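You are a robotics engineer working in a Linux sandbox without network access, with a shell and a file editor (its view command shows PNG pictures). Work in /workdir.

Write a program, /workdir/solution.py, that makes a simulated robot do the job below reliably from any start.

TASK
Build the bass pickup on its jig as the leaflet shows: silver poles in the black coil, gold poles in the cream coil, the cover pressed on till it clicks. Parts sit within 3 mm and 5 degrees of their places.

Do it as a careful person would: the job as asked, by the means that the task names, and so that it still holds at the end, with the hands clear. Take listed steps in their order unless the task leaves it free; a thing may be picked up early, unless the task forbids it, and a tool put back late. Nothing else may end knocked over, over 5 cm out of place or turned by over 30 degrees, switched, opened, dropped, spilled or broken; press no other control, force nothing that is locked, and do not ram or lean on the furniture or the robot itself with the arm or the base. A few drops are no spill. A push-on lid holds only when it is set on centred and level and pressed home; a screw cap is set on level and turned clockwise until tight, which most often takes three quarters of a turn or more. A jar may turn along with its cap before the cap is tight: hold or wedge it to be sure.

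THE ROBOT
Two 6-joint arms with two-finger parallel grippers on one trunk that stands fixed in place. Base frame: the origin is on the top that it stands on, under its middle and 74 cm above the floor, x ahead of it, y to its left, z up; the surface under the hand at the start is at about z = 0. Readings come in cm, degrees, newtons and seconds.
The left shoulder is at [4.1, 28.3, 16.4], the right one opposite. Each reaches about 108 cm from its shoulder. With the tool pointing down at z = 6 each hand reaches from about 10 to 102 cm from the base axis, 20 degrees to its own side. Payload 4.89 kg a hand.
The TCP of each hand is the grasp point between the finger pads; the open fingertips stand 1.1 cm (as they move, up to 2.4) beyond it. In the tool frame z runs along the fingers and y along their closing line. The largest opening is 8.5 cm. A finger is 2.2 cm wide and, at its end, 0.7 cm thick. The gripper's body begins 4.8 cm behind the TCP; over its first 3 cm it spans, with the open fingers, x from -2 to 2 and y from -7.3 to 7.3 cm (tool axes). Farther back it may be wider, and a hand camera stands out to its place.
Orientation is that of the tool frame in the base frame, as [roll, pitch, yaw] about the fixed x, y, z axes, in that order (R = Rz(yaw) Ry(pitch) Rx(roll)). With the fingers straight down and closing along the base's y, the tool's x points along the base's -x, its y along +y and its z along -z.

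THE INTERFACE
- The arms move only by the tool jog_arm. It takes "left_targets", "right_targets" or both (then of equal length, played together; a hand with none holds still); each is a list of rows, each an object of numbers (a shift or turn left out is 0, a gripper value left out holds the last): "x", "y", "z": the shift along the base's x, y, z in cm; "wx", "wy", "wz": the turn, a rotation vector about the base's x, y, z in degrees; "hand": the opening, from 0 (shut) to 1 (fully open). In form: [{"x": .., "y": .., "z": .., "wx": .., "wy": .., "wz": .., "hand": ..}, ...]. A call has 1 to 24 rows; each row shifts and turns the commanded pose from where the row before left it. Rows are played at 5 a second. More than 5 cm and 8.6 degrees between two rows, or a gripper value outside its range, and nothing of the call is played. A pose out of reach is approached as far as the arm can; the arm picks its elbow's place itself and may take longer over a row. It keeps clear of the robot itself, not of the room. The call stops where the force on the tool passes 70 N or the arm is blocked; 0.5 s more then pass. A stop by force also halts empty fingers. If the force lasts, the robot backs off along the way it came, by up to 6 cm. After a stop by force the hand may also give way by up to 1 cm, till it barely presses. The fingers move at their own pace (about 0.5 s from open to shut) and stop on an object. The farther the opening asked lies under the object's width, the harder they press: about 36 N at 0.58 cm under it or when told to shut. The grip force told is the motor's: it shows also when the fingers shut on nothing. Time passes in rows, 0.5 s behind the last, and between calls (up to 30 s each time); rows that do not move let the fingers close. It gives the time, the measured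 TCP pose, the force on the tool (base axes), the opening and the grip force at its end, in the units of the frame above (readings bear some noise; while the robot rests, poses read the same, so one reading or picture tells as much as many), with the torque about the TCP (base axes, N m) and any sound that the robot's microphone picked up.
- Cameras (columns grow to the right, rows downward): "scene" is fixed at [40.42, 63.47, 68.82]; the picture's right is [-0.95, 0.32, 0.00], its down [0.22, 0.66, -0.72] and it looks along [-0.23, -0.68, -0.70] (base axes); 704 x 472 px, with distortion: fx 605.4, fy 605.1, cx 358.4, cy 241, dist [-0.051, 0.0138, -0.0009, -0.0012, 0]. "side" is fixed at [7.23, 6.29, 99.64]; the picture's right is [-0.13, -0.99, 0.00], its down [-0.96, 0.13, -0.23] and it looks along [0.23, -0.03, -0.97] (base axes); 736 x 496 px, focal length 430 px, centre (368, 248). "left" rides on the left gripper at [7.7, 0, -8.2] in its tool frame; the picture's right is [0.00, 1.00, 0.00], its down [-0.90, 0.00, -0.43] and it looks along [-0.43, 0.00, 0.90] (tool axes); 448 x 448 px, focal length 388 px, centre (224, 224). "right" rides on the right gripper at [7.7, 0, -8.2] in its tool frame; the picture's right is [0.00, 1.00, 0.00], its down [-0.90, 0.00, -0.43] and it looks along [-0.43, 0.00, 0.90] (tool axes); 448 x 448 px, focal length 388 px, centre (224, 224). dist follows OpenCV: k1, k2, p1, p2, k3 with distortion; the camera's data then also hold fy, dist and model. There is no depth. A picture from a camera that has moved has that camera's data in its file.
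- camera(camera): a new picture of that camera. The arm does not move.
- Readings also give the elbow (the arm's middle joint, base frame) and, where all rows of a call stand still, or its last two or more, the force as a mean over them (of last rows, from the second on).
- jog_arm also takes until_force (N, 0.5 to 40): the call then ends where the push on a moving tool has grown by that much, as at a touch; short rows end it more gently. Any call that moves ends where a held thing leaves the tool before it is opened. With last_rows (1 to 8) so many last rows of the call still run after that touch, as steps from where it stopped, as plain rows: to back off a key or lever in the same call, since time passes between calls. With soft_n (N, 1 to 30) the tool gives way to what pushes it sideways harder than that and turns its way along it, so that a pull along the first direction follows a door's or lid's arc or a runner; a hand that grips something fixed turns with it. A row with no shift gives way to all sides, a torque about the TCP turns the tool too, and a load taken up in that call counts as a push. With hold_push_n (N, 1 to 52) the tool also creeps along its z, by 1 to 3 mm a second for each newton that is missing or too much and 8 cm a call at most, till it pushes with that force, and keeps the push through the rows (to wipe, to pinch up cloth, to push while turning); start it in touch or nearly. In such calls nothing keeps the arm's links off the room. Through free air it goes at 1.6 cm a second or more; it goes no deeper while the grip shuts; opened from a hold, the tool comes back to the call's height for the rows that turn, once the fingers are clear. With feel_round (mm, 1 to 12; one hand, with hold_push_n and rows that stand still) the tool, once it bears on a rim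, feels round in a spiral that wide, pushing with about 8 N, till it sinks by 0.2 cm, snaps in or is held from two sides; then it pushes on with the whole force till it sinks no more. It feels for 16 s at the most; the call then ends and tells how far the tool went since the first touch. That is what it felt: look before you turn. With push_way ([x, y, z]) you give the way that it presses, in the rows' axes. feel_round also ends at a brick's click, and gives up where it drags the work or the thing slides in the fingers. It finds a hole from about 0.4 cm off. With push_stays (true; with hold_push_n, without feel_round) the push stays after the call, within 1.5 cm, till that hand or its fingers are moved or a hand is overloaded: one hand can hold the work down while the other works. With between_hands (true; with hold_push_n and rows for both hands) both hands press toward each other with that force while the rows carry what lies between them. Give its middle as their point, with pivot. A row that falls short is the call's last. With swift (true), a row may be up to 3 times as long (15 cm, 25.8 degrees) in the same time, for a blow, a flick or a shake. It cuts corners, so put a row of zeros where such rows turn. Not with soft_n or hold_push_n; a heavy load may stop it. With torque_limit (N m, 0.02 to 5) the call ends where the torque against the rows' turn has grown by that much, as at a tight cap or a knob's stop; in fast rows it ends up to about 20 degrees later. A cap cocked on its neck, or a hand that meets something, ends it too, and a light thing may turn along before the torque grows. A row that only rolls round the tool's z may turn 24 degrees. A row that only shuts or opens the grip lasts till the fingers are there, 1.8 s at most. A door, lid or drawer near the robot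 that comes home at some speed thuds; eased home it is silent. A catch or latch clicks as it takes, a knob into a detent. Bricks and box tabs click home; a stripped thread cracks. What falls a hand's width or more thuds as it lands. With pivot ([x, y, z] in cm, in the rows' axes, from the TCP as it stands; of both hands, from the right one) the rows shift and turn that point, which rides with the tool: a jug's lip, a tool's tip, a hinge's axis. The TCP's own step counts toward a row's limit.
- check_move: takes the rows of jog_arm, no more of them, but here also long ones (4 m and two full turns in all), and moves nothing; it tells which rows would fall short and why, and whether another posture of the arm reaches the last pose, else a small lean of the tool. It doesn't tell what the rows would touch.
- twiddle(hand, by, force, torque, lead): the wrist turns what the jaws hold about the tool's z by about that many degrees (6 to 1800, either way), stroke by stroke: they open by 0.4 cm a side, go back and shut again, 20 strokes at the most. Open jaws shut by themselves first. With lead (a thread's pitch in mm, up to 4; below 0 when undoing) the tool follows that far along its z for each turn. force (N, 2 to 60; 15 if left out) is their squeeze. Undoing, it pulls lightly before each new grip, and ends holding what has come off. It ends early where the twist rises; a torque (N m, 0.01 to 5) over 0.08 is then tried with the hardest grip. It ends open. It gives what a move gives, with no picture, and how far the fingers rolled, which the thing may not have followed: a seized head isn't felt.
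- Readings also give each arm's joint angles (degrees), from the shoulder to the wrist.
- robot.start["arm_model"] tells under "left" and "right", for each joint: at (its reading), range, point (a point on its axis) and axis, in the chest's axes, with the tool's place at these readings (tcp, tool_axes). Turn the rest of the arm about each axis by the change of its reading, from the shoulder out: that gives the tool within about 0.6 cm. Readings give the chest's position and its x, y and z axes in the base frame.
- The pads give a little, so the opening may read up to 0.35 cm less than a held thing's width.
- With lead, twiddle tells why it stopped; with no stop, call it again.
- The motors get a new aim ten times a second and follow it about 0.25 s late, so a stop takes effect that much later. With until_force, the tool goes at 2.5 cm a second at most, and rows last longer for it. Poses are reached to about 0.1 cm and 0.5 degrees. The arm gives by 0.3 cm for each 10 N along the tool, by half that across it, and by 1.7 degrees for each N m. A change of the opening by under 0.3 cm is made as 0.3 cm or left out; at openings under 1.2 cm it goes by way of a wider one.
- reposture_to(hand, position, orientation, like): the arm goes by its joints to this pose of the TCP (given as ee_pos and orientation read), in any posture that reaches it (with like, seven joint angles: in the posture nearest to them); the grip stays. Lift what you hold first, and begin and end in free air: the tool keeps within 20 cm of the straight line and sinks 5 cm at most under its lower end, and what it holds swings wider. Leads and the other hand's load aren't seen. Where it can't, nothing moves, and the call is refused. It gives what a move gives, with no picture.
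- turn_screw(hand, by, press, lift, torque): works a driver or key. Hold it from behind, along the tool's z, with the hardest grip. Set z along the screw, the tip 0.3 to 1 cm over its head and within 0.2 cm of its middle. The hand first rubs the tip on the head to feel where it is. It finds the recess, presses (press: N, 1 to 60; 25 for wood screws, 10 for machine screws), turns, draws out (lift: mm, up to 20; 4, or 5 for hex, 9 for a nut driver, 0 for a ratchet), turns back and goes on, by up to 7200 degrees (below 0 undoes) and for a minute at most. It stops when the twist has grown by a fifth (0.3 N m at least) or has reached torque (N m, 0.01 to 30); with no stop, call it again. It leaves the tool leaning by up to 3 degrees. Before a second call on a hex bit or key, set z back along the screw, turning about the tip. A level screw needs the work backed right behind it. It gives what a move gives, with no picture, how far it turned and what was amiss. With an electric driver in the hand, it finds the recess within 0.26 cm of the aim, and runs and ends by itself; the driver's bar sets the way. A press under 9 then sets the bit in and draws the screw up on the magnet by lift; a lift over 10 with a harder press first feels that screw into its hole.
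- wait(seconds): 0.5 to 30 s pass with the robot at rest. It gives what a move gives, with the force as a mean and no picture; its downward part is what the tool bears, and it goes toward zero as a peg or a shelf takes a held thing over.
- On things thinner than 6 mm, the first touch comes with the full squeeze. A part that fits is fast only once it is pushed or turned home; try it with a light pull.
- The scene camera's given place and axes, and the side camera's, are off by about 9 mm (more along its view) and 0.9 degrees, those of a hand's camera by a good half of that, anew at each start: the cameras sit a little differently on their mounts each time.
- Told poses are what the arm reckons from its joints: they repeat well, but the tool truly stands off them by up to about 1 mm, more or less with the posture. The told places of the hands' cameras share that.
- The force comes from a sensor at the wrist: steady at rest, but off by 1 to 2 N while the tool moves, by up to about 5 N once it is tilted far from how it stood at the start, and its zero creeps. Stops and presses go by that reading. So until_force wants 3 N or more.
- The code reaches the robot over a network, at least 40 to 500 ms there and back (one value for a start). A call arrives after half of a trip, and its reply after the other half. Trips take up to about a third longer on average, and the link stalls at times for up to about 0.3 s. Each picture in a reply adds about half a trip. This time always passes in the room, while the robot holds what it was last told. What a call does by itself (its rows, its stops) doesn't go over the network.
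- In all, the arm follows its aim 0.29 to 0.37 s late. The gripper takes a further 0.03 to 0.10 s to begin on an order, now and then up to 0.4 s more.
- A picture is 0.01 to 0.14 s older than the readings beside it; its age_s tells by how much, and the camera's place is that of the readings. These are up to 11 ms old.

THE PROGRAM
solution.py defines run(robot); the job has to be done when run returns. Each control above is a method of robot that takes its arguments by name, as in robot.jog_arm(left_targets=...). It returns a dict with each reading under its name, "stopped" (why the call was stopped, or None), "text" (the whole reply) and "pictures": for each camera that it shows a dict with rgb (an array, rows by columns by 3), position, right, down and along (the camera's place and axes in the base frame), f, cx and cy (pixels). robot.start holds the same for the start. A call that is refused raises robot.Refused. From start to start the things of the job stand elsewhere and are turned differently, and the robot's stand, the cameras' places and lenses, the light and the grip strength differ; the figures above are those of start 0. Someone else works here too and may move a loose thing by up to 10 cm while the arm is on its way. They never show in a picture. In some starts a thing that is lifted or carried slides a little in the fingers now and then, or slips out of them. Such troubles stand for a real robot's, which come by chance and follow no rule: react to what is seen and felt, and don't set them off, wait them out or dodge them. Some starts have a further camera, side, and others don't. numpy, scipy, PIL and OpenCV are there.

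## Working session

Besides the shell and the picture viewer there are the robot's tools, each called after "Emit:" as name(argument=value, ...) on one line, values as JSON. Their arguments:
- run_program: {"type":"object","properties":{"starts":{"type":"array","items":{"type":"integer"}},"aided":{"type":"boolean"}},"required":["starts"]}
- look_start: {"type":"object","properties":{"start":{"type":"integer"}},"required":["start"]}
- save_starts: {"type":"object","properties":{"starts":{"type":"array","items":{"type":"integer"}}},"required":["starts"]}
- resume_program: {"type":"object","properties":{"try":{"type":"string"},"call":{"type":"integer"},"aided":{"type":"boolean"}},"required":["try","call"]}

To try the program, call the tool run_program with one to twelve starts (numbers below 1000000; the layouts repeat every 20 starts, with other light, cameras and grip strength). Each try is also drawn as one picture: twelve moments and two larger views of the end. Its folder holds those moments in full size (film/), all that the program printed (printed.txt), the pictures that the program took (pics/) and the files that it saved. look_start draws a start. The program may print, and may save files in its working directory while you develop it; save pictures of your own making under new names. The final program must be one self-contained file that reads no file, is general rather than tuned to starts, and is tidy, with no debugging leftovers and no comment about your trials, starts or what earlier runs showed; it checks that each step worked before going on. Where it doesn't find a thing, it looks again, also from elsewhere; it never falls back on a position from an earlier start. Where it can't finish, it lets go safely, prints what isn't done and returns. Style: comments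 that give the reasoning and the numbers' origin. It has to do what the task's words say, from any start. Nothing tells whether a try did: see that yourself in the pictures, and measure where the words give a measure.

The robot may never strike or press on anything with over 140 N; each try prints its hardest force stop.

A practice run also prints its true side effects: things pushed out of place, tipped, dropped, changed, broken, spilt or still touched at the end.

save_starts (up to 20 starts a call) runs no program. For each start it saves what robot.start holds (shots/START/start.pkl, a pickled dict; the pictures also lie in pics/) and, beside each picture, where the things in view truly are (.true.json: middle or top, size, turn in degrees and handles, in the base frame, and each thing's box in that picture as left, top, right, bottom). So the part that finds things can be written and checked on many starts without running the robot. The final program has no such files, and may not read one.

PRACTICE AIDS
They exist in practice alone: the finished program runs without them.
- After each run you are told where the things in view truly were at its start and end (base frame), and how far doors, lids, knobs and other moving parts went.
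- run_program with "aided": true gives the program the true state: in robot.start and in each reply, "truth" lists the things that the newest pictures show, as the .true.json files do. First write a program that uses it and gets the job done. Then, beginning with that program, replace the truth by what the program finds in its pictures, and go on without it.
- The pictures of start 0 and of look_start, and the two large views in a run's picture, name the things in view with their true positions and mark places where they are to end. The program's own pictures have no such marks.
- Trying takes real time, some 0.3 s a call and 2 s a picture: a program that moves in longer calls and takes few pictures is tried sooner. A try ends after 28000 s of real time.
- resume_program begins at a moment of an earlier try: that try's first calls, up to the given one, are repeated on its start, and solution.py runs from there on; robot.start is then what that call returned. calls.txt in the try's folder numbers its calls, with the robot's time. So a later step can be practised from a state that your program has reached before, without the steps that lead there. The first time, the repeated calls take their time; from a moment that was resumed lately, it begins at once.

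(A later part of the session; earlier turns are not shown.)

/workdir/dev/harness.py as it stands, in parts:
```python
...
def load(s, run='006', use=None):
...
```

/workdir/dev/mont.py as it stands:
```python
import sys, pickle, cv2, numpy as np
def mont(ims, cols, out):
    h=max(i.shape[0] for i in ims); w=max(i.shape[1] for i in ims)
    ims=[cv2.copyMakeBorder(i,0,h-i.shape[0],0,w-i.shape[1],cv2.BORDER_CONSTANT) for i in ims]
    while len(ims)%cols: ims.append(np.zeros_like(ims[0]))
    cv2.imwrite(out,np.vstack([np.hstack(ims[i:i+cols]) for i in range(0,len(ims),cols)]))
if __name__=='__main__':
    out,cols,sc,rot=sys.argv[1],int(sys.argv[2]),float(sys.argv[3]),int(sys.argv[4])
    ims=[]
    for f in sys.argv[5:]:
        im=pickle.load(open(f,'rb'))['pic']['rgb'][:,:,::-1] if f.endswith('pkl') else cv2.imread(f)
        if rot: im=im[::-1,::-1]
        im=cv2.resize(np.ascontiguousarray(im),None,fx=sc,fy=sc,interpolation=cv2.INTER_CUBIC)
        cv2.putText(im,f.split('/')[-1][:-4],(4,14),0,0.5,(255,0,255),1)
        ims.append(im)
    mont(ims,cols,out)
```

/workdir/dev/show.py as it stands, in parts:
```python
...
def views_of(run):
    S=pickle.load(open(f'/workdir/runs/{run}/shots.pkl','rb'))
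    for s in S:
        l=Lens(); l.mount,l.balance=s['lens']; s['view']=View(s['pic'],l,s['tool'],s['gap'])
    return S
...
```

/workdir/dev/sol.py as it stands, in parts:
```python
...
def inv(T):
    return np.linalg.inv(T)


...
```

```bash
cd /workdir; for s in 0 1 2 4 6 8; do echo "--- $s"; awk '/=====/{n=$3" "$4} / set | set2 | feel /{print substr(n,1,1), $0} / felt /{print "   felt", $3}' runs/011_start$s/notes.txt | grep -E "^(s|g|   felt None)" | sed 's/let_go//' | cut -c1-100 ; done
```

```text
--- 0
s #54 set True 1.19  0.47 [-1.4 -0.1 -0.2] [0.03 -0.01 1.66 | -0.4 0.0 -0.1]
s #54 set2 True 0.09  0.47 [-1.   1.1  4.8] [-0.03 -0.01 0.56 | -0.3 0.0 -0.1]
s #57 set True 0.09  0.46 [-0.8  1.4  5.1] [0.02 0.03 0.55 | 0.2 0.1 -0.1]
s #61 set True 1.21  0.43 [ 1.  -0.5  0.5] [-0.04 0.03 1.64 | -0.2 0.1 0.2]
s #61 set2 True 0.04  0.43 [-0.1 -1.3  6.1] [-0.00 0.03 0.46 | -0.2 -0.0 0.2]
s #64 set True 0.9  0.68 [ 1.2 -0.6 -0.1] [0.02 -0.01 1.58 | 0.3 0.1 -0.0]
s #64 set2 True 0.04  0.68 [ 0.6 -1.5  5.3] [0.01 0.00 0.72 | 0.3 0.1 -0.0]
g #67 set True 0.05  0.42 [-1.5  1.1  5.3] [-0.03 0.00 0.48 | 0.0 -0.1 -0.0]
g #70 set True 0.06  0.42 [-2.  1.  5.] [0.04 0.04 0.48 | -0.2 -0.1 -0.4]
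g #74 set True 1.33  0.48 [-2.6 -1.5  5.6] [-0.05 0.02 1.81 | 0.1 0.2 -0.2]
g #74 feel 0.01 [ 0.  -2.1  5.5] [-0.09 0.06 0.49 | -1.0 -0.1 -0.3]
g #77 set True 1.36  0.46 [ 0.1 -2.8  4.8] [0.02 0.06 1.82 | -0.0 0.0 -0.2]
g #77 feel 0.03 [-0.3 -1.7  5.3] [-0.21 0.08 0.49 | 0.1 -0.7 0.3]
--- 1
s #37 set True 1.48  0.48 [ 0.1 -2.5  5.1] [-0.04 -0.05 1.96 | -0.1 -0.1 -0.3]
s #37 feel 0.14 [ 0.  -0.6  5.8] [-0.10 -0.02 0.62 | 0.1 0.2 -0.3]
s #40 set True 1.22  0.46 [-0.4  0.3 -0.3] [0.05 -0.00 1.69 | 0.1 0.4 -0.1]
s #40 set2 True 0.11  0.46 [-0.9  1.7  5.7] [0.05 -0.00 0.58 | -0.2 -0.4 -0.1]
s #43 set True 1.45  0.52 [ 0.5 -2.5  4.7] [-0.07 -0.02 1.97 | 0.2 0.3 0.2]
s #43 feel 0.1 [-0.1 -1.4  5.7] [-0.09 0.02 0.62 | 0.2 -0.1 0.1]
s #46 set True 0.11  0.42 [-1.1  1.7  5.7] [-0.03 -0.01 0.52 | 0.2 0.3 -0.3]
g #49 set True 1.37  0.65 [-0.1 -1.3  5.5] [0.04 -0.03 2.03 | -0.4 -0.4 0.4]
g #49 feel 0.06 [-0.3 -1.   6.1] [-0.29 0.02 0.70 | -0.2 2.1 0.3]
g #53 set True 1.62  0.44 [-0.5 -0.8  5.7] [0.08 -0.05 2.05 | -0.1 -0.0 -0.2]
g #53 feel 0.1 [-0.2 -1.5  6.1] [-0.15 -0.12 0.53 | -0.4 0.4 -0.2]
g #57 set True 1.64  0.44 [-0.2 -1.   5.7] [0.01 -0.01 2.08 | 0.1 -0.1 -0.3]
g #57 feel 0.12 [-0.1 -0.8  6.1] [-0.10 -0.26 0.57 | -1.0 0.1 0.0]
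g #60 set True 0.1  0.46 [-1.3  0.8  5.4] [-0.02 -0.04 0.56 | -0.2 -0.5 -0.4]
--- 2
s #40 set True 1.59  0.47 [ 0.  -1.2  5.2] [0.04 -0.03 2.05 | -0.1 0.2 0.1]
s #40 feel 0.13 [ 0.4 -1.1  5.1] [-0.26 0.02 0.59 | -0.3 -0.1 0.2]
s #43 set True 1.62  0.46 [ 0.1 -1.4  4.9] [0.07 -0.05 2.08 | -0.1 -0.3 -0.1]
s #43 feel 0.13 [-0.1 -1.9  4.8] [-0.15 -0.07 0.59 | 0.2 0.3 0.0]
s #46 set True 1.59  0.45 [-0.2 -1.2  5.1] [0.05 -0.08 2.04 | -0.1 -0.3 -0.1]
s #46 feel 0.11 [-0.1 -1.3  5.1] [-0.18 0.06 0.56 | 0.0 -0.1 -0.1]
s #49 set True 1.48  0.41 [-0.9 -1.1  3. ] [-0.02 -0.01 1.89 | 0.0 0.0 0.1]
s #49 feel 0.11 [-0.1 -0.8  4.5] [-0.20 0.10 0.52 | 0.1 -0.8 0.7]
g #52 set True 1.48  0.42 [ 0.7 -2.4  3.4] [-0.10 -0.05 1.90 | -0.2 0.1 0.0]
g #52 feel 0.12 [-0.3 -1.4  5. ] [-0.05 -0.09 0.54 | -0.1 0.1 0.0]
g #55 set True 0.1  0.43 [-0.8  0.8  5.4] [-0.06 0.02 0.53 | 0.1 -0.1 0.3]
g #58 set True 0.11  0.42 [-1.4  1.5  8.1] [-0.00 0.01 0.53 | -0.0 0.1 -0.2]
g #61 set True 1.42  0.48 [ 0.6 -2.1  2.9] [-0.01 -0.02 1.90 | 0.4 -0.1 0.1]
g #61 set2 True 0.09  0.48 [-0.1 -1.7  4.9] [-0.03 -0.04 0.57 | -0.2 0.1 0.1]
--- 4
s #38 set True 1.24  0.46 [-0.1 -0.6  0.4] [-0.08 -0.02 1.70 | 0.0 0.0 0.2]
s #38 set2 True 0.14  0.46 [-0.9 -1.1  4.8] [-0.02 -0.03 0.60 | 0.0 0.0 0.2]
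s #41 set True 1.56  0.43 [-0.6 -1.6  4.5] [-0.00 -0.01 1.98 | -0.1 0.0 -0.3]
s #41 feel 0.15 [-0.8 -0.6  5. ] [-0.04 -0.07 0.57 | 0.2 -0.8 -0.4]
s #46 set True 1.45  0.47 [ 0.6 -2.2  4.4] [-0.02 -0.04 1.92 | -0.4 0.1 -0.2]
s #46 feel 0.14 [-0.8 -1.2  5.7] [-0.07 0.06 0.61 | 0.3 -0.3 -0.2]
s #49 set True 1.48  0.45 [-1.3 -3.6  5.5] [-0.07 -0.08 1.93 | -0.2 0.3 -0.1]
s #49 feel 0.15 [-1.4 -0.8  6.3] [-0.09 0.07 0.60 | -0.1 -1.0 -0.0]
g #52 set True 1.48  0.45 [-1.5 -2.   4.4] [0.00 -0.03 1.93 | -0.0 -0.0 0.2]
g #52 feel 0.15 [-1.7  0.2  5.3] [-0.05 -0.08 0.60 | -0.2 -0.1 0.2]
g #55 set True 0.12  1.08 [-0.3  0.4  6. ] [-0.03 0.02 1.20 | 0.1 0.2 0.2]
g #58 set True 0.11  0.51 [-0.2  0.3  5. ] [-0.02 0.01 0.61 | 0.2 -0.1 -0.3]
g #61 set True 1.23  0.51 [ 0.1  0.  -0.3] [-0.01 -0.03 1.74 | -0.2 -0.1 -0.1]
g #61 set2 True 0.14  0.51 [-1.3 -0.8  5.7] [0.01 0.03 0.65 | -0.2 -0.0 -0.1]
--- 6
s #40 set True 0.14  0.42 [-0.8  1.6  6. ] [-0.02 0.01 0.56 | -0.1 0.0 -0.0]
s #43 set True 1.15  0.51 [ 0.1 -0.1 -0.4] [-0.05 0.04 1.66 | 0.1 0.5 -0.1]
s #43 set2 True 0.13  0.51 [-0.2 -1.8  5.2] [-0.02 0.03 0.64 | -0.0 -0.1 0.4]
s #47 set True 1.51  0.65 [-0.4 -0.1  5.5] [0.02 -0.03 2.16 | 0.1 0.1 -0.2]
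s #47 feel 0.08 [-1.  -0.5  5.1] [-0.27 0.13 0.73 | 0.0 1.8 -0.2]
s #51 set True 1.48  0.46 [-0.1 -1.9  4.3] [0.03 -0.01 1.93 | 0.2 -0.4 -0.0]
s #51 feel 0.1 [-0.4 -1.1  5.1] [-0.09 -0.02 0.55 | 0.1 -0.1 -0.0]
g #55 set True 1.52  0.42 [-0.8 -1.4  4.8] [-0.05 -0.03 1.95 | 0.1 0.2 -0.1]
g #55 feel 0.13 [-0.7 -1.   5.8] [-0.06 -0.01 0.56 | 0.1 0.2 -0.2]
g #58 set True 1.43  0.48 [-0.8 -2.   4.9] [-0.06 -0.01 1.92 | -0.0 0.2 -0.1]
g #58 feel 0.13 [-0.8 -1.5  5.4] [-0.05 -0.02 0.62 | -0.0 0.0 -0.1]
g #62 set True 1.39  0.46 [-0.5 -1.6  4.5] [0.00 0.04 1.85 | -0.2 -0.1 0.1]
g #62 feel 0.09 [-0.9 -1.2  5.3] [-0.05 0.01 0.55 | 0.0 0.0 0.1]
g #65 set True 1.48  0.45 [-0.8 -2.2  4.6] [0.00 0.02 1.93 | 0.2 -0.1 -0.2]
g #65 feel 0.1 [-0.3 -0.7  4.9] [-0.06 0.03 0.55 | -0.2 -0.1 0.3]
--- 8
s #37 set True 0.13  0.45 [-2.   1.3  4.9] [0.02 0.02 0.58 | 0.1 -0.1 0.0]
s #40 set True 1.15  0.51 [-0.6  0.3 -0.1] [-0.00 -0.05 1.66 | -0.5 -0.1 0.1]
s #40 set2 True 0.08  0.51 [-2.1  1.8  5.6] [-0.01 -0.03 0.59 | -0.0 0.0 -0.1]
s #43 set True 1.27  0.42 [ 0.6  0.4 -0.1] [-0.06 0.05 1.69 | 0.0 -0.2 0.1]
s #43 set2 True 0.1  0.42 [-0.8 -1.3  5.3] [-0.03 0.03 0.52 | -0.3 0.3 -0.3]
s #46 set True 0.1  0.39 [-1.1 -0.2  4.9] [-0.01 -0.02 0.50 | 0.3 -0.2 0.0]
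g #49 set True 1.48  0.4 [-1.7  2.5  3.6] [0.04 -0.02 1.88 | 0.2 0.2 -0.1]
g #49 feel 0.08 [-2.   1.2  5. ] [0.06 -0.02 0.48 | 0.1 -0.1 -0.1]
g #52 set True 1.59  0.43 [-1.  -0.3  4.8] [0.05 0.08 2.02 | 0.1 0.0 0.2]
g #52 feel 0.12 [-1.  -0.5  5.2] [0.00 -0.06 0.55 | -0.4 0.1 0.2]
g #55 set True 1.21  0.46 [-0.1 -0.4 -0.5] [-0.04 -0.02 1.68 | 0.2 -0.0 -0.1]
g #55 set2 True 0.11  0.46 [-1.9 -3.5  6.1] [-0.02 -0.02 0.58 | -0.3 0.2 -0.1]
g #58 set True 1.27  0.42 [-0.3 -2.3  0.9] [-0.02 -0.03 1.70 | 0.0 0.3 -0.0]
g #58 set2 True 0.09  0.42 [ 1.1 -4.3  4.6] [-0.03 -0.02 0.52 | -0.2 0.2 -0.0]
```

```bash
cd /workdir; for s in 0 1 2 4 6 8; do echo "--- $s"; grep -E "close|down|=====" runs/011_start$s/notes.txt | awk '/=====/{n=0; next} /close/{n++; if(n>1) print "  retry:", prev, "//", substr($0,1,110); prev=substr($0,1,110)} /down stopped/{print "  blocked", substr($0, length($0)-50)}' ; grep -E "placed2" runs/011_start$s/notes.txt; done; python3 dev/show.py 011_start7 view/a.png 3 0.8 29n 30n 31n
```

```text
--- 0
  retry: #42 close right cream coil cream coil 0.99 [ 37.07 -15.49   0.11] [-0.05 0.05 0.16 | -0.0 0.0 0.1] // #45 close right cream coil cream coil 0.98 [ 37.07 -15.44   0.11] [-0.06 0.01 -0.03 | -0.0 0.0 0.1]
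  retry: #45 close right cream coil cream coil 0.98 [ 37.07 -15.44   0.11] [-0.06 0.01 -0.03 | -0.0 0.0 0.1] // #48 close right cream coil cream coil 1.0 [ 37.08 -15.53   0.08] [-0.04 -0.01 0.01 | -0.0 0.0 -0.1]
#23 placed2 plate 0.88 [-0.05 -0.02 0.09 | 0.3 -0.0 0.0]
#37 placed2 magnet 0.99 [0.06 -0.01 0.10 | -4.2 -0.4 0.7]
#41 placed2 black coil 0.94 [-0.04 -0.01 0.05 | -1.9 0.2 0.1]
#52 placed2 cream coil 0.89 [-0.01 -0.01 0.09 | -2.1 -0.3 0.1]
#82 placed2 cover 0.81 [-0.05 0.06 0.12 | 0.0 0.6 0.3]
--- 1
  retry: #62 close right cover None 0.15 [13.13 -7.2   0.19] [0.06 0.07 0.21 | -0.0 0.0 3.5] // #65 close right cover cover 0.98 [ 10.66 -14.01  -0.1 ] [0.01 -0.04 -0.02 | 0.0 -0.0 0.1]
#23 placed2 plate 0.88 [-0.02 -0.02 0.05 | -0.3 -0.2 0.3]
#27 placed2 magnet 0.94 [-0.00 -0.06 -0.04 | -3.7 0.4 -0.1]
#31 placed2 black coil 0.96 [-0.03 -0.05 0.01 | -1.3 0.2 -0.0]
#35 placed2 cream coil 0.99 [0.00 -0.02 0.10 | -1.0 -0.0 -0.3]
#68 placed2 cover 0.92 [0.05 -0.01 0.14 | -0.3 -0.1 -0.3]
--- 2
  retry: #32 close left cream coil cream coil 0.99 [12.06  6.59 -0.04] [0.04 0.00 0.06 | -0.0 -0.0 -0.0] // #35 close left cream coil cream coil 1.0 [ 6.46  7.19 -0.04] [0.00 0.00 0.08 | 0.0 -0.0 0.0]
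#23 placed2 plate 0.94 [-0.03 -0.00 0.10 | -0.6 -0.1 -0.1]
#27 placed2 magnet 0.97 [0.00 -0.01 0.05 | -4.2 0.1 -0.1]
#31 placed2 black coil 0.93 [0.02 -0.04 0.05 | -1.7 -0.2 0.1]
#38 placed2 cream coil 0.96 [0.05 -0.04 0.09 | -2.2 0.2 -0.3]
#66 placed2 cover 0.95 [0.02 -0.02 0.17 | -0.3 0.3 0.2]
--- 4
  retry: #43 close right silver pole gold pole 0.95 [ 16.05 -33.22  -0.  ] [-0.05 -0.01 -0.00 | -0.0 -0.0 0.0] // #44 close left silver pole gold pole 0.77 [16.79  0.87  0.  ] [-0.14 -0.04 -0.00 | -0.0 -0.0 -0.0]
  retry: #44 close left silver pole gold pole 0.77 [16.79  0.87  0.  ] [-0.14 -0.04 -0.00 | -0.0 -0.0 -0.0] // #45 close right silver pole silver pole 0.79 [14.03 -3.09  0.  ] [-0.07 0.04 -0.00 | -0.0 -0.0 0.0]
#23 placed2 plate 0.92 [-0.07 -0.02 0.06 | 0.1 -0.1 0.1]
#27 placed2 magnet 1.0 [0.07 -0.03 0.10 | -3.2 -0.8 -0.4]
#31 placed2 black coil 0.98 [-0.01 -0.04 0.08 | -1.5 -0.0 0.3]
#35 placed2 cream coil 0.99 [0.04 0.00 0.09 | -0.7 0.1 0.1]
#66 placed2 cover 0.89 [0.08 0.02 0.17 | 1.3 0.0 0.1]
--- 6
  retry: #32 close left cream coil cream coil 1.0 [3.419e+01 7.620e+00 1.000e-02] [-0.06 -0.00 0.05 | -0.0 0.0 -0.2] // #35 close left cream coil cream coil 0.99 [37.03  0.85 -0.  ] [0.01 0.02 -0.10 | -0.0 0.0 0.0]
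  retry: #49 close right silver pole gold pole 0.93 [ 15.2  -12.83   0.  ] [-0.03 0.05 -0.00 | -0.0 -0.0 -0.0] // #50 close right silver pole silver pole 0.95 [42.06 -0.94  0.  ] [-0.05 -0.04 0.00 | -0.0 -0.0 -0.0]
#23 placed2 plate 0.86 [-0.04 0.01 0.03 | -0.7 0.0 -0.1]
#27 placed2 magnet 0.94 [-0.00 -0.03 -0.01 | -3.6 0.5 -0.9]
#31 placed2 black coil 0.89 [-0.05 -0.05 0.01 | -1.3 0.5 -0.1]
#38 placed2 cream coil 0.93 [-0.04 -0.07 0.06 | -2.3 0.3 -0.1]
#70 placed2 cover 0.85 [0.09 -0.01 0.16 | 0.5 -0.1 -0.0]
--- 8
#23 placed2 plate 0.92 [-0.07 0.01 0.07 | -0.3 -0.0 -0.3]
#27 placed2 magnet 0.98 [-0.04 -0.01 0.03 | -3.3 0.4 -0.2]
#31 placed2 black coil 0.95 [-0.01 -0.04 0.00 | -2.1 0.3 -0.1]
#35 placed2 cream coil 0.97 [0.03 -0.05 0.07 | -0.9 -0.2 -0.1]
#63 placed2 cover 0.83 [0.06 0.01 0.14 | -0.0 -0.9 0.0]
```

View /workdir/view/a.png

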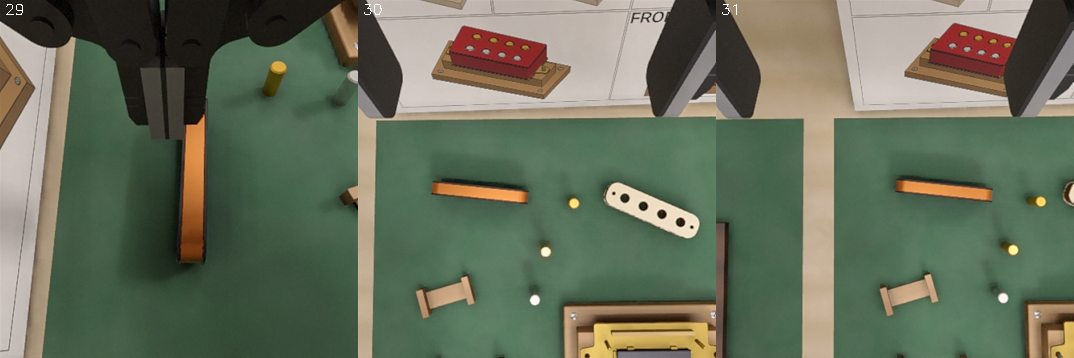

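```bash
cd /workdir; sed -n '/#2[1-9]/p;/#3[0-5]/p;/#4[1-9]/p' runs/011_start0/notes.txt | cut -c1-200 | grep -v -E "jig|base"; grep -E "^#(42|45) " runs/011_start0/moves.txt | cut -c1-260; tail -8 runs/011_start7/moves.txt | cut -c1-250;  tail -7 runs/011_start3/moves.txt | cut -c1-250
```

```text
#21 held 0.91 [0.11 0.03 0.04 | 0.5 -0.4 0.0]
#21 error [0.07 0.07 -0.01 | 0.5 -0.5 0.1] aim [0.05 -0.02 0.04 | 0.0 -0.1 -0.2]
#21 set True 0.12 let_go 0 [-1.3  1.5  5.5] [0.01 0.05 0.12 | 0.3 -0.1 -0.0]
#22 placed plate 0.96 [-0.02 -0.02 0.09 | 0.1 -0.1 0.1]
#23 placed2 plate 0.88 [-0.05 -0.02 0.09 | 0.3 -0.0 0.0]
#23 ===== magnet
#34 close left magnet magnet 0.96 [36.22 21.14  1.  ] [0.01 -0.05 0.02 | -0.0 0.0 -0.2]
#34 down None [0.05 0.00 0.01 | 0.5 0.1 -0.2] lean 0
#34 gap 1.2
#34 carried None 1.2
#35 held 0.75 [0.01 0.01 0.01 | -0.0 -0.1 -0.5]
#35 error [-0.07 -0.04 0.01 | -0.3 -0.1 -0.5] aim [0.05 -0.03 0.01 | 0.3 -0.0 -0.2]
#35 set True 0.13 let_go 0 [-1.1  0.9  4.7] [-0.05 -0.04 0.13 | -0.3 -0.0 0.0]
#41 placed2 black coil 0.94 [-0.04 -0.01 0.05 | -1.9 0.2 0.1]
#41 ===== cream coil
#42 close right cream coil cream coil 0.99 [ 37.07 -15.49   0.11] [-0.05 0.05 0.16 | -0.0 0.0 0.1]
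#42 down None [-0.06 -0.02 0.03 | -0.1 0.2 0.2] lean 0
#42 gap 0.0
#45 close right cream coil cream coil 0.98 [ 37.07 -15.44   0.11] [-0.06 0.01 -0.03 | -0.0 0.0 0.1]
#45 down None [-0.01 -0.04 -0.05 | -0.3 0.2 0.2] lean 0
#45 gap 0.0
#48 close right cream coil cream coil 1.0 [ 37.08 -15.53   0.08] [-0.04 -0.01 0.01 | -0.0 0.0 -0.1]
#48 down None [-0.04 0.00 0.04 | -0.1 0.2 0.2] lean 0
#48 gap 2.28
#48 carried None 2.28
#49 held 0.9 [-0.17 -0.10 -0.05 | 0.1 0.5 -0.2]
#49 error [-0.39 -0.11 -0.09 | 0.4 0.8 -1.2] aim [0.09 0.00 0.04 | -0.3 0.3 0.3]
#42 t268.9 r 2 {} at [ 37.01 -15.54   5.98] yaw -36 tw -57/57 off [-0.06 -0.05 -0.01] [ 0.2  0.1 -0.2] gap 3.51 F [0.1 0.1 1.1] None []
#42 t271.8 r 10 {'until_force': 5} at [ 37.11 -15.54   3.46] yaw -36 tw -57/57 off [ 0.04 -0.05 -0.03] [ 0.2  0.1 -0.2] gap 3.51 F [-0.1 -0.9  1.4] None []
#42 t273.1 r 1 {} at [ 37.11 -15.54   3.66] yaw -36 tw -57/57 off [ 0.04 -0.05  0.17] [ 0.2  0.1 -0.2] gap 0.0 F [-1.1 -0.5  7.4] None []
#42 t274.8 r 1 {} at [ 37.11 -15.53   3.67] yaw -36 tw -57/57 off [ 0.04 -0.04  0.18] [ 0.2  0.1 -0.2] gap 3.48 F [ 0.1 -0.1  0.6] None []
#42 t276.3 r 3 {} at [ 37.04 -15.52   9.47] yaw -36 tw -57/57 off [-0.03 -0.03 -0.02] [ 0.2  0.1 -0.2] gap 3.48 F [-0.2  0.   0.2] None []
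#42 t279.4 r 10 {} at [ 39.21 -20.6   21.45] yaw -0 tw -11/10 off [-0.01 -0.05 -0.01] [-0.   0.2 -0.2] gap 8.52 F [0.5 0.  0.3] None []
#45 t287.0 r 2 {} at [ 37.02 -15.48   6.03] yaw -36 tw -57/57 off [-0.05 -0.04  0.04] [ 0.4 -0.  -0.2] gap 3.57 F [ 0.  -0.7  1. ] None []
#45 t289.9 r 10 {'until_force': 5} at [ 37.05 -15.48   3.54] yaw -36 tw -57/57 off [-0.02 -0.04  0.05] [ 0.4 -0.  -0.2] gap 3.57 F [ 0.2 -0.1  0.8] None []
#45 t291.3 r 1 {} at [ 37.06 -15.49   3.67] yaw -36 tw -57/57 off [-0.01 -0.05  0.18] [ 0.4 -0.  -0.2] gap 0.0 F [-1.8 -0.4  9.9] None []
#45 t293.0 r 1 {} at [ 37.04 -15.5    3.67] yaw -36 tw -57/57 off [-0.03 -0.06  0.18] [ 0.4 -0.  -0.2] gap 3.48 F [ 0.6 -0.2  0.3] None []
#45 t294.5 r 3 {} at [ 37.04 -15.47   9.5 ] yaw -36 tw -57/57 off [-0.03 -0.03  0.01] [ 0.4 -0.  -0.2] gap 3.48 F [ 0.4 -0.3  0.5] None []
#45 t297.6 r 10 {} at [ 39.22 -20.54  21.48] yaw -0 tw -11/10 off [-0.03 -0.06  0.02] [ 0.2  0.2 -0.2] gap 8.52 F [0.9 0.1 0.4] None []
#27 t194.1 l 14 {} at [35.67 23.35  8.6 ] yaw -94 tw -84/-84 off [-0.01  0.02 -0.  ] [-0.1 -0.2  0. ] gap 3.52 F [ 0.  -0.3  0.2] None []
#28 t195.9 l 2 {} at [35.63 23.35  5.  ] yaw -93 tw -84/-84 off [-0.03  0.03 -0.02] [-0.1 -0.2  0.1] gap 3.52 F [-0.1 -0.2  0.6] None []
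#28 t198.9 l 10 {'until_force': 5} at [35.65 23.32  2.49] yaw -93 tw -84/-84 off [-0.01  0.   -0.03] [-0.1 -0.2  0.1] gap 3.52 F [0.1 0.4 0.9] None []
#28 t200.4 l 1 {} at [35.65 23.32  2.5 ] yaw -93 tw -84/-84 off [-0.01  0.   -0.02] [-0.1 -0.2  0.1] gap 2.28 F [-0.2  0.1  0.5] None []
#28 t202.5 l 6 {} at [35.59 23.33  8.56] yaw -93 tw -84/-84 off [-0.07  0.01  0.04] [-0.1 -0.2  0.1] gap 0.0 F [-0.1  0.1 -0.1] stopped in row 6 (left hand): the held thing left the tool; the commanded pose is now the measured one []
#29 t204.4 l 2 {} at [35.56 23.33 12.63] yaw -93 tw -84/-84 off [-0.03  0.    0.07] [-0.1 -0.3  0. ] gap 8.52 F [-0.3  0.3 -0.2] None []
#29 t209.1 l 17 {} at [37.77 18.31 21.47] yaw -0 tw 14/12 off [ 0.04 -0.02  0.01] [-0.  -0.2 -0.3] gap 8.52 F [-1.2  0.9  0.8] None []
#30 t211.9 l 5 {} at [37.73 28.33 21.45] yaw -0 tw 0/0 off [-0.   -0.   -0.01] [ 0.1  0.  -0.1] gap 8.52 F [-1.3 -0.1  1.1] None []
#20 t125.3 l 10 {'until_force': 5} at [38.52 15.44  3.64] yaw -12 tw 6/4 off [0.04 0.03 0.01] [ 0.1 -0.2  0. ] gap 5.73 F [ 1.  -0.6  0.7] None []
#20 t127.3 l 1 {} at [38.52 15.44  3.65] yaw -12 tw 6/4 off [0.04 0.03 0.02] [ 0.1 -0.2  0. ] gap 4.48 F [ 1.2 -0.3  0.9] None []
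#20 t129.6 l 6 {} at [39.64 15.81  9.53] yaw -12 tw 5/4 off [-0.03  0.02  0.03] [ 0.1 -0.2  0. ] gap 4.48 F [ 0.9 -0.1 -1.5] None []
#20 t134.2 l 15 {} at [29.81 -1.96  6.48] yaw -90 tw -44/-44 off [-0.02 -0.    0.01] [ 0.1 -0.2  0.1] gap 0.0 F [0.4 1.1 0.1] stopped in row 15 (left hand): the held thing left the tool; the commanded pose is now the measured one []
#21 t136.1 l 2 {} at [29.78 -1.9  10.45] yaw -90 tw -44/-44 off [-0.03  0.06 -0.03] [-0.2 -0.1  0. ] gap 8.51 F [-0.3 -0.4 -0.6] None []
#21 t140.8 l 16 {} at [31.96 -7.   21.44] yaw 0 tw 44/40 off [ 0.01 -0.04 -0.02] [ 0.2 -0.3  0. ] gap 8.51 F [ 1.2 -0.5 -0.8] None []
#22 t143.8 l 5 {} at [31.92  3.01 21.4 ] yaw 0 tw 36/32 off [-0.03 -0.03 -0.06] [ 0.1 -0.3  0.1] gap 8.51 F [ 0.7 -1.1 -0.3] None []
```

```bash
cd /workdir; cat > dev/stat.py <<'E'
import sys,glob,re,numpy as np,collections
pat=sys.argv[1]
D=collections.defaultdict(list)
for f in sorted(glob.glob(f'runs/{pat}/notes.txt')):
    name=None
    for l in open(f):
        if '=====' in l: name=l.split('=====')[1].strip().replace('silver ','').replace('gold ','')
        m=re.match(r'#(\d+) (held|close|placed2?) .*?([\d.]+) (\[[^|\]]*\] )?\[([^\]]*\|[^\]]*)\]',l)
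        if m:
            v=np.array(m[5].replace('|','').split(),float)
            D[m[2],name].append([float(m[3]),*v])
            if m[2]=='held' and (abs(v[:3]).max()>0.2 or abs(v[3:]).max()>1.8 or float(m[3])<0.6): print(f.split('/')[1],name,l.strip())
np.set_printoptions(precision=2,suppress=True,linewidth=200)
for k,v in sorted(D.items()):
    v=np.array(v); print(k,len(v),'minq %.2f'%v[:,0].min(),'mean',v.mean(0),'sd',v.std(0)[1:])
E
python3 dev/stat.py '011*'; grep -h " close " runs/011*/notes.txt | grep -E "coil|cover|magnet" | awk '{print $4,$5,$0}' | sed -E 's/^(\S+) (\S+) .*\[([^|]*)\] \[.*/\1 \3/' | awk '{s[$1]=s[$1]" "$4} END{for(k in s) print k, s[k]}'; python3 - <<'E'
import pickle,numpy as np
S=pickle.load(open('runs/011_start7/shots.pkl','rb'))
for i in (29,30): print([t for t in S[i]['truth'] or [] if 'coil' in str(t)])
E
```

```text
011_start0 cream coil #50 held 0.9 [-0.21 -0.06 -0.05 | 0.1 0.5 -0.2]
011_start0 pole #61 held 0.53 [-0.09 0.04 0.00 | -0.0 -0.0 -0.0]
011_start0 pole #77 held 0.57 [-0.08 0.06 0.00 | -0.0 0.0 0.0]
011_start0 cover #80 held 0.82 [-0.05 0.02 -0.39 | 0.2 0.1 0.3]
011_start1 pole #52 held 0.58 [0.13 -0.16 0.00 | 0.0 0.0 -0.0]
011_start1 pole #56 held 0.58 [0.13 -0.17 -0.00 | -0.0 -0.0 -0.0]
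011_start6 pole #46 held 0.69 [-0.26 0.06 -0.00 | -0.0 -0.0 0.0]
011_start6 pole #47 held 0.77 [-0.25 0.07 -0.00 | 0.0 -0.0 0.0]
('close', 'black coil') 7 minq 0.93 mean [ 0.95 -0.02 -0.   -0.    0.    0.   -0.07] sd [0.04 0.04 0.05 0.   0.   0.12]
('close', 'cover') 7 minq 0.15 mean [ 0.83 -0.03  0.01  0.03  0.    0.    0.56] sd [0.06 0.03 0.09 0.   0.   1.21]
('close', 'cream coil') 10 minq 0.98 mean [ 0.99 -0.02  0.01  0.02  0.    0.   -0.03] sd [0.04 0.02 0.08 0.   0.   0.1 ]
('close', 'magnet') 7 minq 0.95 mean [ 0.98 -0.   -0.03 -0.05  0.    0.    0.06] sd [0.04 0.02 0.06 0.   0.   0.22]
('close', 'plate') 8 minq 0.95 mean [ 0.98 -0.02  0.   -0.03  0.3  -0.01  0.01] sd [0.03 0.02 0.04 0.47 0.31 0.08]
('close', 'pole') 51 minq 0.77 mean [ 0.89 -0.06  0.01  0.    0.    0.    0.  ] sd [0.04 0.03 0.   0.   0.   0.  ]
('held', 'black coil') 6 minq 0.77 mean [ 0.83  0.02  0.01 -0.02  0.03 -0.3  -0.02] sd [0.04 0.05 0.05 0.07 0.18 0.26]
('held', 'cover') 6 minq 0.75 mean [ 0.8  -0.01  0.02 -0.09  0.05 -0.02  0.  ] sd [0.04 0.07 0.14 0.1  0.09 0.2 ]
('held', 'cream coil') 7 minq 0.85 mean [ 0.9  -0.05 -0.02 -0.03  0.09  0.2  -0.07] sd [0.09 0.05 0.02 0.06 0.21 0.1 ]
('held', 'magnet') 7 minq 0.72 mean [ 0.81  0.03 -0.01  0.03  0.   -0.16  0.36] sd [0.03 0.05 0.02 0.   0.38 0.52]
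('held', 'plate') 7 minq 0.88 mean [ 0.91  0.01  0.01  0.04  0.06 -0.01  0.07] sd [0.05 0.04 0.03 0.33 0.34 0.13]
('held', 'pole') 56 minq 0.53 mean [0.72 0.   0.01 0.   0.   0.   0.  ] sd [0.09 0.09 0.   0.   0.   0.  ]
('placed', 'black coil') 6 minq 0.88 mean [ 0.94 -0.02 -0.03  0.08 -0.85  0.17  0.03] sd [0.02 0.04 0.03 1.53 0.2  0.14]
('placed', 'cover') 6 minq 0.87 mean [ 0.92  0.03 -0.01  0.18 -0.13 -0.07  0.08] sd [0.03 0.01 0.02 0.18 0.31 0.21]
('placed', 'cream coil') 6 minq 0.89 mean [ 0.96  0.01  0.    0.1   0.13  0.02 -0.12] sd [0.04 0.02 0.03 0.72 0.21 0.17]
('placed', 'magnet') 7 minq 0.92 mean [ 0.96  0.09 -0.01  0.14 -0.77  0.7  -0.11] sd [0.17 0.02 0.32 1.05 2.37 0.45]
('placed', 'plate') 7 minq 0.94 mean [ 0.96 -0.04 -0.01  0.06  0.07  0.01 -0.03] sd [0.03 0.01 0.02 0.16 0.23 0.18]
('placed', 'pole') 48 minq 0.58 mean [ 0.84  0.    0.   -0.03  0.    0.    0.  ] sd [0.   0.   0.09 0.   0.   0.  ]
('placed2', 'black coil') 6 minq 0.89 mean [ 0.94 -0.02 -0.04  0.03 -1.63  0.17  0.05] sd [0.02 0.01 0.03 0.3  0.22 0.14]
('placed2', 'cover') 6 minq 0.81 mean [ 0.88  0.04  0.01  0.15  0.2  -0.03  0.05] sd [0.05 0.03 0.02 0.56 0.46 0.19]
('placed2', 'cream coil') 6 minq 0.89 mean [ 0.95  0.01 -0.03  0.08 -1.53  0.02 -0.1 ] sd [0.03 0.02 0.01 0.67 0.21 0.16]
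('placed2', 'magnet') 7 minq 0.94 mean [ 0.97  0.   -0.03  0.04 -3.79 -0.03 -0.09] sd [0.04 0.02 0.05 0.42 0.47 0.48]
('placed2', 'plate') 7 minq 0.81 mean [ 0.89 -0.05 -0.    0.06 -0.29 -0.01 -0.06] sd [0.02 0.01 0.03 0.34 0.15 0.2 ]
cream  0.11 0.11 0.08 -2.000e-02 -0.04 -0.04 -0.08 1.000e-02 -0. -2.000e-02
magnet  1. 0.84 0.85 0.9 0.9 0.91 0.97
cover  2.000e-02 0.19 -0.1 0.06 3.000e-02 0.06 0.05
black  -1.000e-02 -1.000e-02 -1.000e-02 -0.12 -1.000e-02 -0.05 -0.04
[{'name': 'black coil', 'centre': [34.4, 23.3, 1.2], 'size': [9.2, 2.3, 1.3], 'yaw': 83.0, 'tilt': 90, 'foot_top_z': [0.0, 2.3]}, {'name': 'cream coil', 'centre': [32.5, 7.0, 0.7], 'size': [9.2, 2.3, 1.3], 'yaw': -114.0, 'tilt': 0, 'foot_top_z': [0.0, 1.3]}]
[{'name': 'black coil', 'centre': [34.4, 23.3, 1.2], 'size': [9.2, 2.3, 1.3], 'yaw': 83.0, 'tilt': 90, 'foot_top_z': [0.0, 2.3]}, {'name': 'cream coil', 'centre': [32.5, 7.0, 0.7], 'size': [9.2, 2.3, 1.3], 'yaw': -114.0, 'tilt': 0, 'foot_top_z': [0.0, 1.3]}]
```

```bash
cd /workdir; python3 - <<'E'
import pickle,numpy as np
for r in ('011_start1','011_start4'):
    S=pickle.load(open(f'runs/{r}/shots.pkl','rb'))
    seen=set()
    for s in S[-3:]+S[:3]:
        for t in s['truth'] or []:
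            k=(t['name'],tuple(t.get('foot_top_z',())))
            if k not in seen: seen.add(k); print(t)
S=pickle.load(open(f'runs/011_start0/shots.pkl','rb'))
for i in (79,80): print([t for t in S[i]['truth'] if 'cover' in t['name']], S[i]['tool'][:3,3])
E
cat start0/pics/000_scene.json | head -c 600; ls start0/pics shots/0 shots/0/pics
```

```text
{'name': 'base plate', 'centre': [29.8, -2.0, 3.2], 'size': [12.6, 5.5, 1.5], 'yaw': -90.0, 'tilt': 0, 'foot_top_z': [2.4, 3.9]}
{'name': 'bar magnet', 'centre': [29.8, -2.0, 2.9], 'size': [6.4, 1.2, 0.6], 'yaw': -90.0, 'tilt': 0, 'foot_top_z': [2.6, 3.2]}
{'name': 'black coil', 'centre': [28.5, -2.0, 3.9], 'size': [9.2, 2.3, 1.3], 'yaw': 90.0, 'tilt': 0, 'foot_top_z': [3.2, 4.5]}
{'name': 'silver pole piece', 'centre': [28.6, 0.9, 3.7], 'size': [1.0, 1.0, 2.2], 'yaw': 167.0, 'tilt': 0, 'foot_top_z': [2.6, 4.8]}
{'name': 'cream coil', 'centre': [31.0, -2.0, 3.9], 'size': [9.2, 2.3, 1.3], 'yaw': -90.0, 'tilt': 0, 'foot_top_z': [3.2, 4.5]}
{'name': 'gold pole piece', 'centre': [30.9, -1.1, 3.7], 'size': [1.0, 1.0, 2.2], 'yaw': 89.0, 'tilt': 0, 'foot_top_z': [2.6, 4.8]}
{'name': 'bass cover', 'centre': [29.9, -1.9, 6.5], 'size': [9.9, 5.4, 2.2], 'yaw': 90.0, 'tilt': 1, 'foot_top_z': [5.4, 7.7]}
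{'name': 'pole rack', 'centre': [28.3, -19.5, 0.7], 'size': [13.4, 7.2, 1.3], 'yaw': -90.0, 'tilt': 0, 'foot_top_z': [0.0, 1.3]}
{'name': 'magnet rest', 'centre': [19.6, 15.2, 0.5], 'size': [5.0, 2.6, 1.0], 'yaw': -126.0, 'tilt': 0, 'foot_top_z': [0.0, 1.0]}
{'name': 'plate rest', 'centre': [13.1, 19.9, 0.7], 'size': [6.6, 3.6, 1.4], 'yaw': -126.0, 'tilt': 0, 'foot_top_z': [0.0, 1.4]}
{'name': 'bass cover', 'centre': [29.8, -2.0, 3.7], 'size': [9.9, 5.4, 2.2], 'yaw': 90.0, 'tilt': 0, 'foot_top_z': [2.6, 4.8]}
{'name': 'base plate', 'centre': [20.4, 25.6, 0.8], 'size': [12.6, 5.5, 1.5], 'yaw': -88.0, 'tilt': 0, 'foot_top_z': [0.0, 1.5]}
{'name': 'bar magnet', 'centre': [19.6, 15.2, 1.3], 'size': [6.4, 1.2, 0.6], 'yaw': -126.0, 'tilt': 0, 'foot_top_z': [1.0, 1.6]}
{'name': 'black coil', 'centre': [44.7, 22.0, 0.7], 'size': [9.2, 2.3, 1.3], 'yaw': -110.0, 'tilt': 0, 'foot_top_z': [0.0, 1.3]}
{'name': 'silver pole piece', 'centre': [19.7, 9.1, 1.1], 'size': [1.0, 1.0, 2.2], 'yaw': -145.0, 'tilt': 0, 'foot_top_z': [0.0, 2.2]}
{'name': 'cream coil', 'centre': [43.9, -9.7, 0.7], 'size': [9.2, 2.3, 1.3], 'yaw': -146.0, 'tilt': 0, 'foot_top_z': [0.0, 1.3]}
{'name': 'gold pole piece', 'centre': [36.1, -8.4, 1.1], 'size': [1.0, 1.0, 2.2], 'yaw': 45.0, 'tilt': 0, 'foot_top_z': [0.0, 2.2]}
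{'name': 'bass cover', 'centre': [13.2, -7.2, 1.1], 'size': [9.9, 5.4, 2.2], 'yaw': -33.0, 'tilt': 0, 'foot_top_z': [0.0, 2.2]}
{'name': 'switch tip', 'centre': [39.3, 36.5, 1.6], 'size': [1.1, 1.1, 1.6], 'yaw': -90.0, 'tilt': 0, 'foot_top_z': [0.8, 2.4]}
{'name': 'knurled nut', 'centre': [35.3, 36.5, 1.8], 'size': [1.4, 1.4, 0.6], 'yaw': -90.0, 'tilt': 0, 'foot_top_z': [1.5, 2.1]}
{'name': 'leaflet', 'centre': [61.1, 0.5, 13.3], 'size': [42.0, 19.3, 26.5], 'yaw': -90.0, 'tilt': 0, 'foot_top_z': [0.0, 26.5]}
{'name': 'base plate', 'centre': [29.8, -2.0, 3.2], 'size': [12.6, 5.5, 1.5], 'yaw': -90.0, 'tilt': 0, 'foot_top_z': [2.4, 3.9]}
{'name': 'bar magnet', 'centre': [29.8, -1.9, 2.9], 'size': [6.4, 1.2, 0.6], 'yaw': -91.0, 'tilt': 0, 'foot_top_z': [2.6, 3.2]}
{'name': 'black coil', 'centre': [28.6, -1.9, 3.9], 'size': [9.2, 2.3, 1.3], 'yaw': -90.0, 'tilt': 0, 'foot_top_z': [3.2, 4.5]}
{'name': 'silver pole piece', 'centre': [28.6, -1.0, 3.7], 'size': [1.0, 1.0, 2.2], 'yaw': -69.0, 'tilt': 0, 'foot_top_z': [2.6, 4.8]}
{'name': 'cream coil', 'centre': [31.0, -1.9, 3.9], 'size': [9.2, 2.3, 1.3], 'yaw': -90.0, 'tilt': 0, 'foot_top_z': [3.2, 4.5]}
{'name': 'gold pole piece', 'centre': [31.0, -4.8, 3.7], 'size': [1.0, 1.0, 2.2], 'yaw': 159.0, 'tilt': 0, 'foot_top_z': [2.6, 4.8]}
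{'name': 'bass cover', 'centre': [29.9, -2.0, 6.3], 'size': [9.9, 5.4, 2.2], 'yaw': -90.0, 'tilt': 0, 'foot_top_z': [5.2, 7.4]}
{'name': 'pole rack', 'centre': [28.3, -19.5, 0.7], 'size': [13.4, 7.2, 1.3], 'yaw': -90.0, 'tilt': 0, 'foot_top_z': [0.0, 1.3]}
{'name': 'plate rest', 'centre': [17.7, 14.1, 0.7], 'size': [6.6, 3.6, 1.4], 'yaw': -55.0, 'tilt': 0, 'foot_top_z': [0.0, 1.4]}
{'name': 'magnet rest', 'centre': [24.3, 18.7, 0.5], 'size': [5.0, 2.6, 1.0], 'yaw': -55.0, 'tilt': 0, 'foot_top_z': [0.0, 1.0]}
{'name': 'bass cover', 'centre': [29.8, -2.0, 3.7], 'size': [9.9, 5.4, 2.2], 'yaw': -90.0, 'tilt': 0, 'foot_top_z': [2.6, 4.8]}
{'name': 'base plate', 'centre': [21.6, 12.4, 2.2], 'size': [12.6, 5.5, 1.5], 'yaw': -95.0, 'tilt': 2, 'foot_top_z': [1.3, 3.1]}
{'name': 'bar magnet', 'centre': [24.3, 18.7, 1.3], 'size': [6.4, 1.2, 0.6], 'yaw': -55.0, 'tilt': 0, 'foot_top_z': [1.0, 1.6]}
{'name': 'black coil', 'centre': [36.7, 13.9, 0.7], 'size': [9.2, 2.3, 1.3], 'yaw': -96.0, 'tilt': 0, 'foot_top_z': [0.0, 1.3]}
{'name': 'silver pole piece', 'centre': [14.0, -3.1, 1.1], 'size': [1.0, 1.0, 2.2], 'yaw': -94.0, 'tilt': 0, 'foot_top_z': [0.0, 2.2]}
{'name': 'cream coil', 'centre': [17.3, 6.5, 0.7], 'size': [9.2, 2.3, 1.3], 'yaw': -145.0, 'tilt': 0, 'foot_top_z': [0.0, 1.3]}
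{'name': 'gold pole piece', 'centre': [35.8, -25.5, 1.1], 'size': [1.0, 1.0, 2.2], 'yaw': 65.0, 'tilt': 0, 'foot_top_z': [0.0, 2.2]}
{'name': 'bass cover', 'centre': [40.9, -12.9, 1.1], 'size': [9.9, 5.4, 2.2], 'yaw': -98.0, 'tilt': 0, 'foot_top_z': [0.0, 2.2]}
{'name': 'switch tip', 'centre': [39.3, 36.5, 1.6], 'size': [1.1, 1.1, 1.6], 'yaw': -90.0, 'tilt': 0, 'foot_top_z': [0.8, 2.4]}
{'name': 'knurled nut', 'centre': [35.3, 36.5, 1.8], 'size': [1.4, 1.4, 0.6], 'yaw': -90.0, 'tilt': 0, 'foot_top_z': [1.5, 2.1]}
{'name': 'leaflet', 'centre': [60.7, -1.7, 13.3], 'size': [42.0, 19.3, 26.5], 'yaw': -87.0, 'tilt': 0, 'foot_top_z': [0.0, 26.5]}
[{'name': 'bass cover', 'centre': [7.5, -21.3, 1.1], 'size': [9.9, 5.4, 2.2], 'yaw': 154.0, 'tilt': 0, 'foot_top_z': [0.0, 2.2]}] [  7.66 -21.37   9.2 ]
[{'name': 'bass cover', 'centre': [24.8, 3.1, 6.1], 'size': [9.9, 5.4, 2.2], 'yaw': 91.0, 'tilt': 0, 'foot_top_z': [5.0, 7.2]}] [24.81  3.02  8.46]
{"position": [40.42, 63.47, 68.82], "right": [-0.9474, 0.3199, 0.0], "down": [0.2227, 0.6594, -0.7181], "along": [-0.2297, -0.6803, -0.696], "f": 605.4, "cx": 358.4, "cy": 241.0, "fy": 605.1, "dist": [-0.051, 0.0138, -0.0009, -0.0012, 0], "model": "radial", "age_s": 0.114}shots/0:
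pics
start.pkl

shots/0/pics:
000_left.json
000_left.png
000_left.true.json
000_right.json
000_right.png
000_right.true.json
000_scene.json
000_scene.png
000_scene.true.json
000_side.json
000_side.png
000_side.true.json

start0/pics:
000_left.json
000_left.png
000_right.json
000_right.png
000_scene.json
000_scene.png
000_side.json
000_side.png
```

```bash
cd /workdir; cat > dev/t2.py <<'E'
import sys; sys.path.insert(0,'/workdir/dev')
from show import *
np.set_printoptions(precision=2,suppress=True,linewidth=200)
for r in (0,1,2,4,6,8):
    S=views_of(f'011_start{r}')
    out=[]
    for i,s in enumerate(S):
        if s['gap']<1.1 and s['fits'] and s['fits'][0]['shape']=='POLE':
            f=s['fits'][0]; p=(inv(s['tool'])@f['T'])[:3,3]; g=(inv(s['tool'])@f['guess'])[:3,3]
            out.append('%d%s y%.2f dx%.2f q%.2f'%(i,s['side'][0],p[1],p[0]-g[0],f['q']))
    print(r,' | '.join(out))
E
python3 dev/t2.py; python3 dev/show.py 011_start1 view/a.png 4 0.7 37:50 46:50 52:50 56:50 37:50n 46:50n 52:50n 56:50n;  python3 dev/show.py 011_start6 view/b.png 4 0.7 43:50 46:50 43:50n 46:50n; python3 dev/show.py 011_start0 view/c.png 4 0.7 61:50 77:50 61:50n 77:50n; python3 -c "
import cv2,numpy as np
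cv2.imwrite('view/a.png',np.vstack([cv2.imread(f'view/{k}.png') for k in 'abc']))"
```

```text
0 54l y-0.06 dx0.02 q0.61 | 57l y0.07 dx-0.05 q0.71 | 60r y-0.14 dx0.12 q0.69 | 61r y0.06 dx0.09 q0.53 | 64r y-0.14 dx-0.05 q0.78 | 67l y0.06 dx-0.03 q0.76 | 70l y0.06 dx-0.01 q0.67 | 73r y0.01 dx0.16 q0.70 | 74r y0.06 dx0.17 q0.66 | 77r y0.02 dx0.08 q0.57
1 37r y0.03 dx0.05 q0.70 | 40l y0.03 dx-0.10 q0.61 | 43r y-0.01 dx0.05 q0.72 | 46l y0.08 dx-0.02 q0.81 | 49r y0.04 dx0.11 q0.69 | 52r y-0.15 dx-0.13 q0.58 | 53r y0.04 dx0.00 q0.67 | 56r y-0.16 dx-0.13 q0.58 | 57r y-0.16 dx-0.10 q0.65 | 60l y-0.06 dx-0.03 q0.73
2 40r y0.04 dx-0.03 q0.63 | 43r y0.03 dx0.01 q0.69 | 46r y0.04 dx-0.05 q0.73 | 49r y0.18 dx-0.09 q0.76 | 52r y0.03 dx-0.05 q0.74 | 55l y0.04 dx-0.01 q0.64 | 58l y0.06 dx-0.01 q0.83 | 61r y0.03 dx0.01 q0.80
4 37r y-0.05 dx0.08 q0.74 | 38r y-0.09 dx0.07 q0.74 | 41r y-0.04 dx0.00 q0.72 | 46r y-0.07 dx-0.02 q0.74 | 49r y-0.02 dx0.08 q0.75 | 52r y-0.05 dx0.05 q0.73 | 55r y-0.13 dx-0.04 q0.85 | 58l y0.02 dx-0.01 q0.81 | 61r y-0.12 dx0.08 q0.79
6 40l y-0.01 dx-0.04 q0.78 | 43r y0.07 dx-0.14 q0.82 | 46r y0.08 dx0.25 q0.69 | 47r y0.10 dx0.25 q0.77 | 51r y0.09 dx-0.06 q0.80 | 54r y0.12 dx0.07 q0.74 | 55r y0.08 dx0.02 q0.71 | 58r y0.14 dx-0.10 q0.81 | 61r y0.13 dx-0.19 q0.75 | 62r y0.14 dx-0.20 q0.78 | 65r y0.09 dx-0.01 q0.71
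8 37l y-0.06 dx-0.03 q0.76 | 40l y-0.04 dx-0.13 q0.74 | 43r y-0.01 dx0.00 q0.70 | 46r y-0.02 dx-0.05 q0.80 | 49l y-0.09 dx-0.04 q0.74 | 52r y-0.02 dx0.09 q0.73 | 55r y-0.01 dx0.04 q0.76 | 58r y-0.02 dx-0.03 q0.74
```

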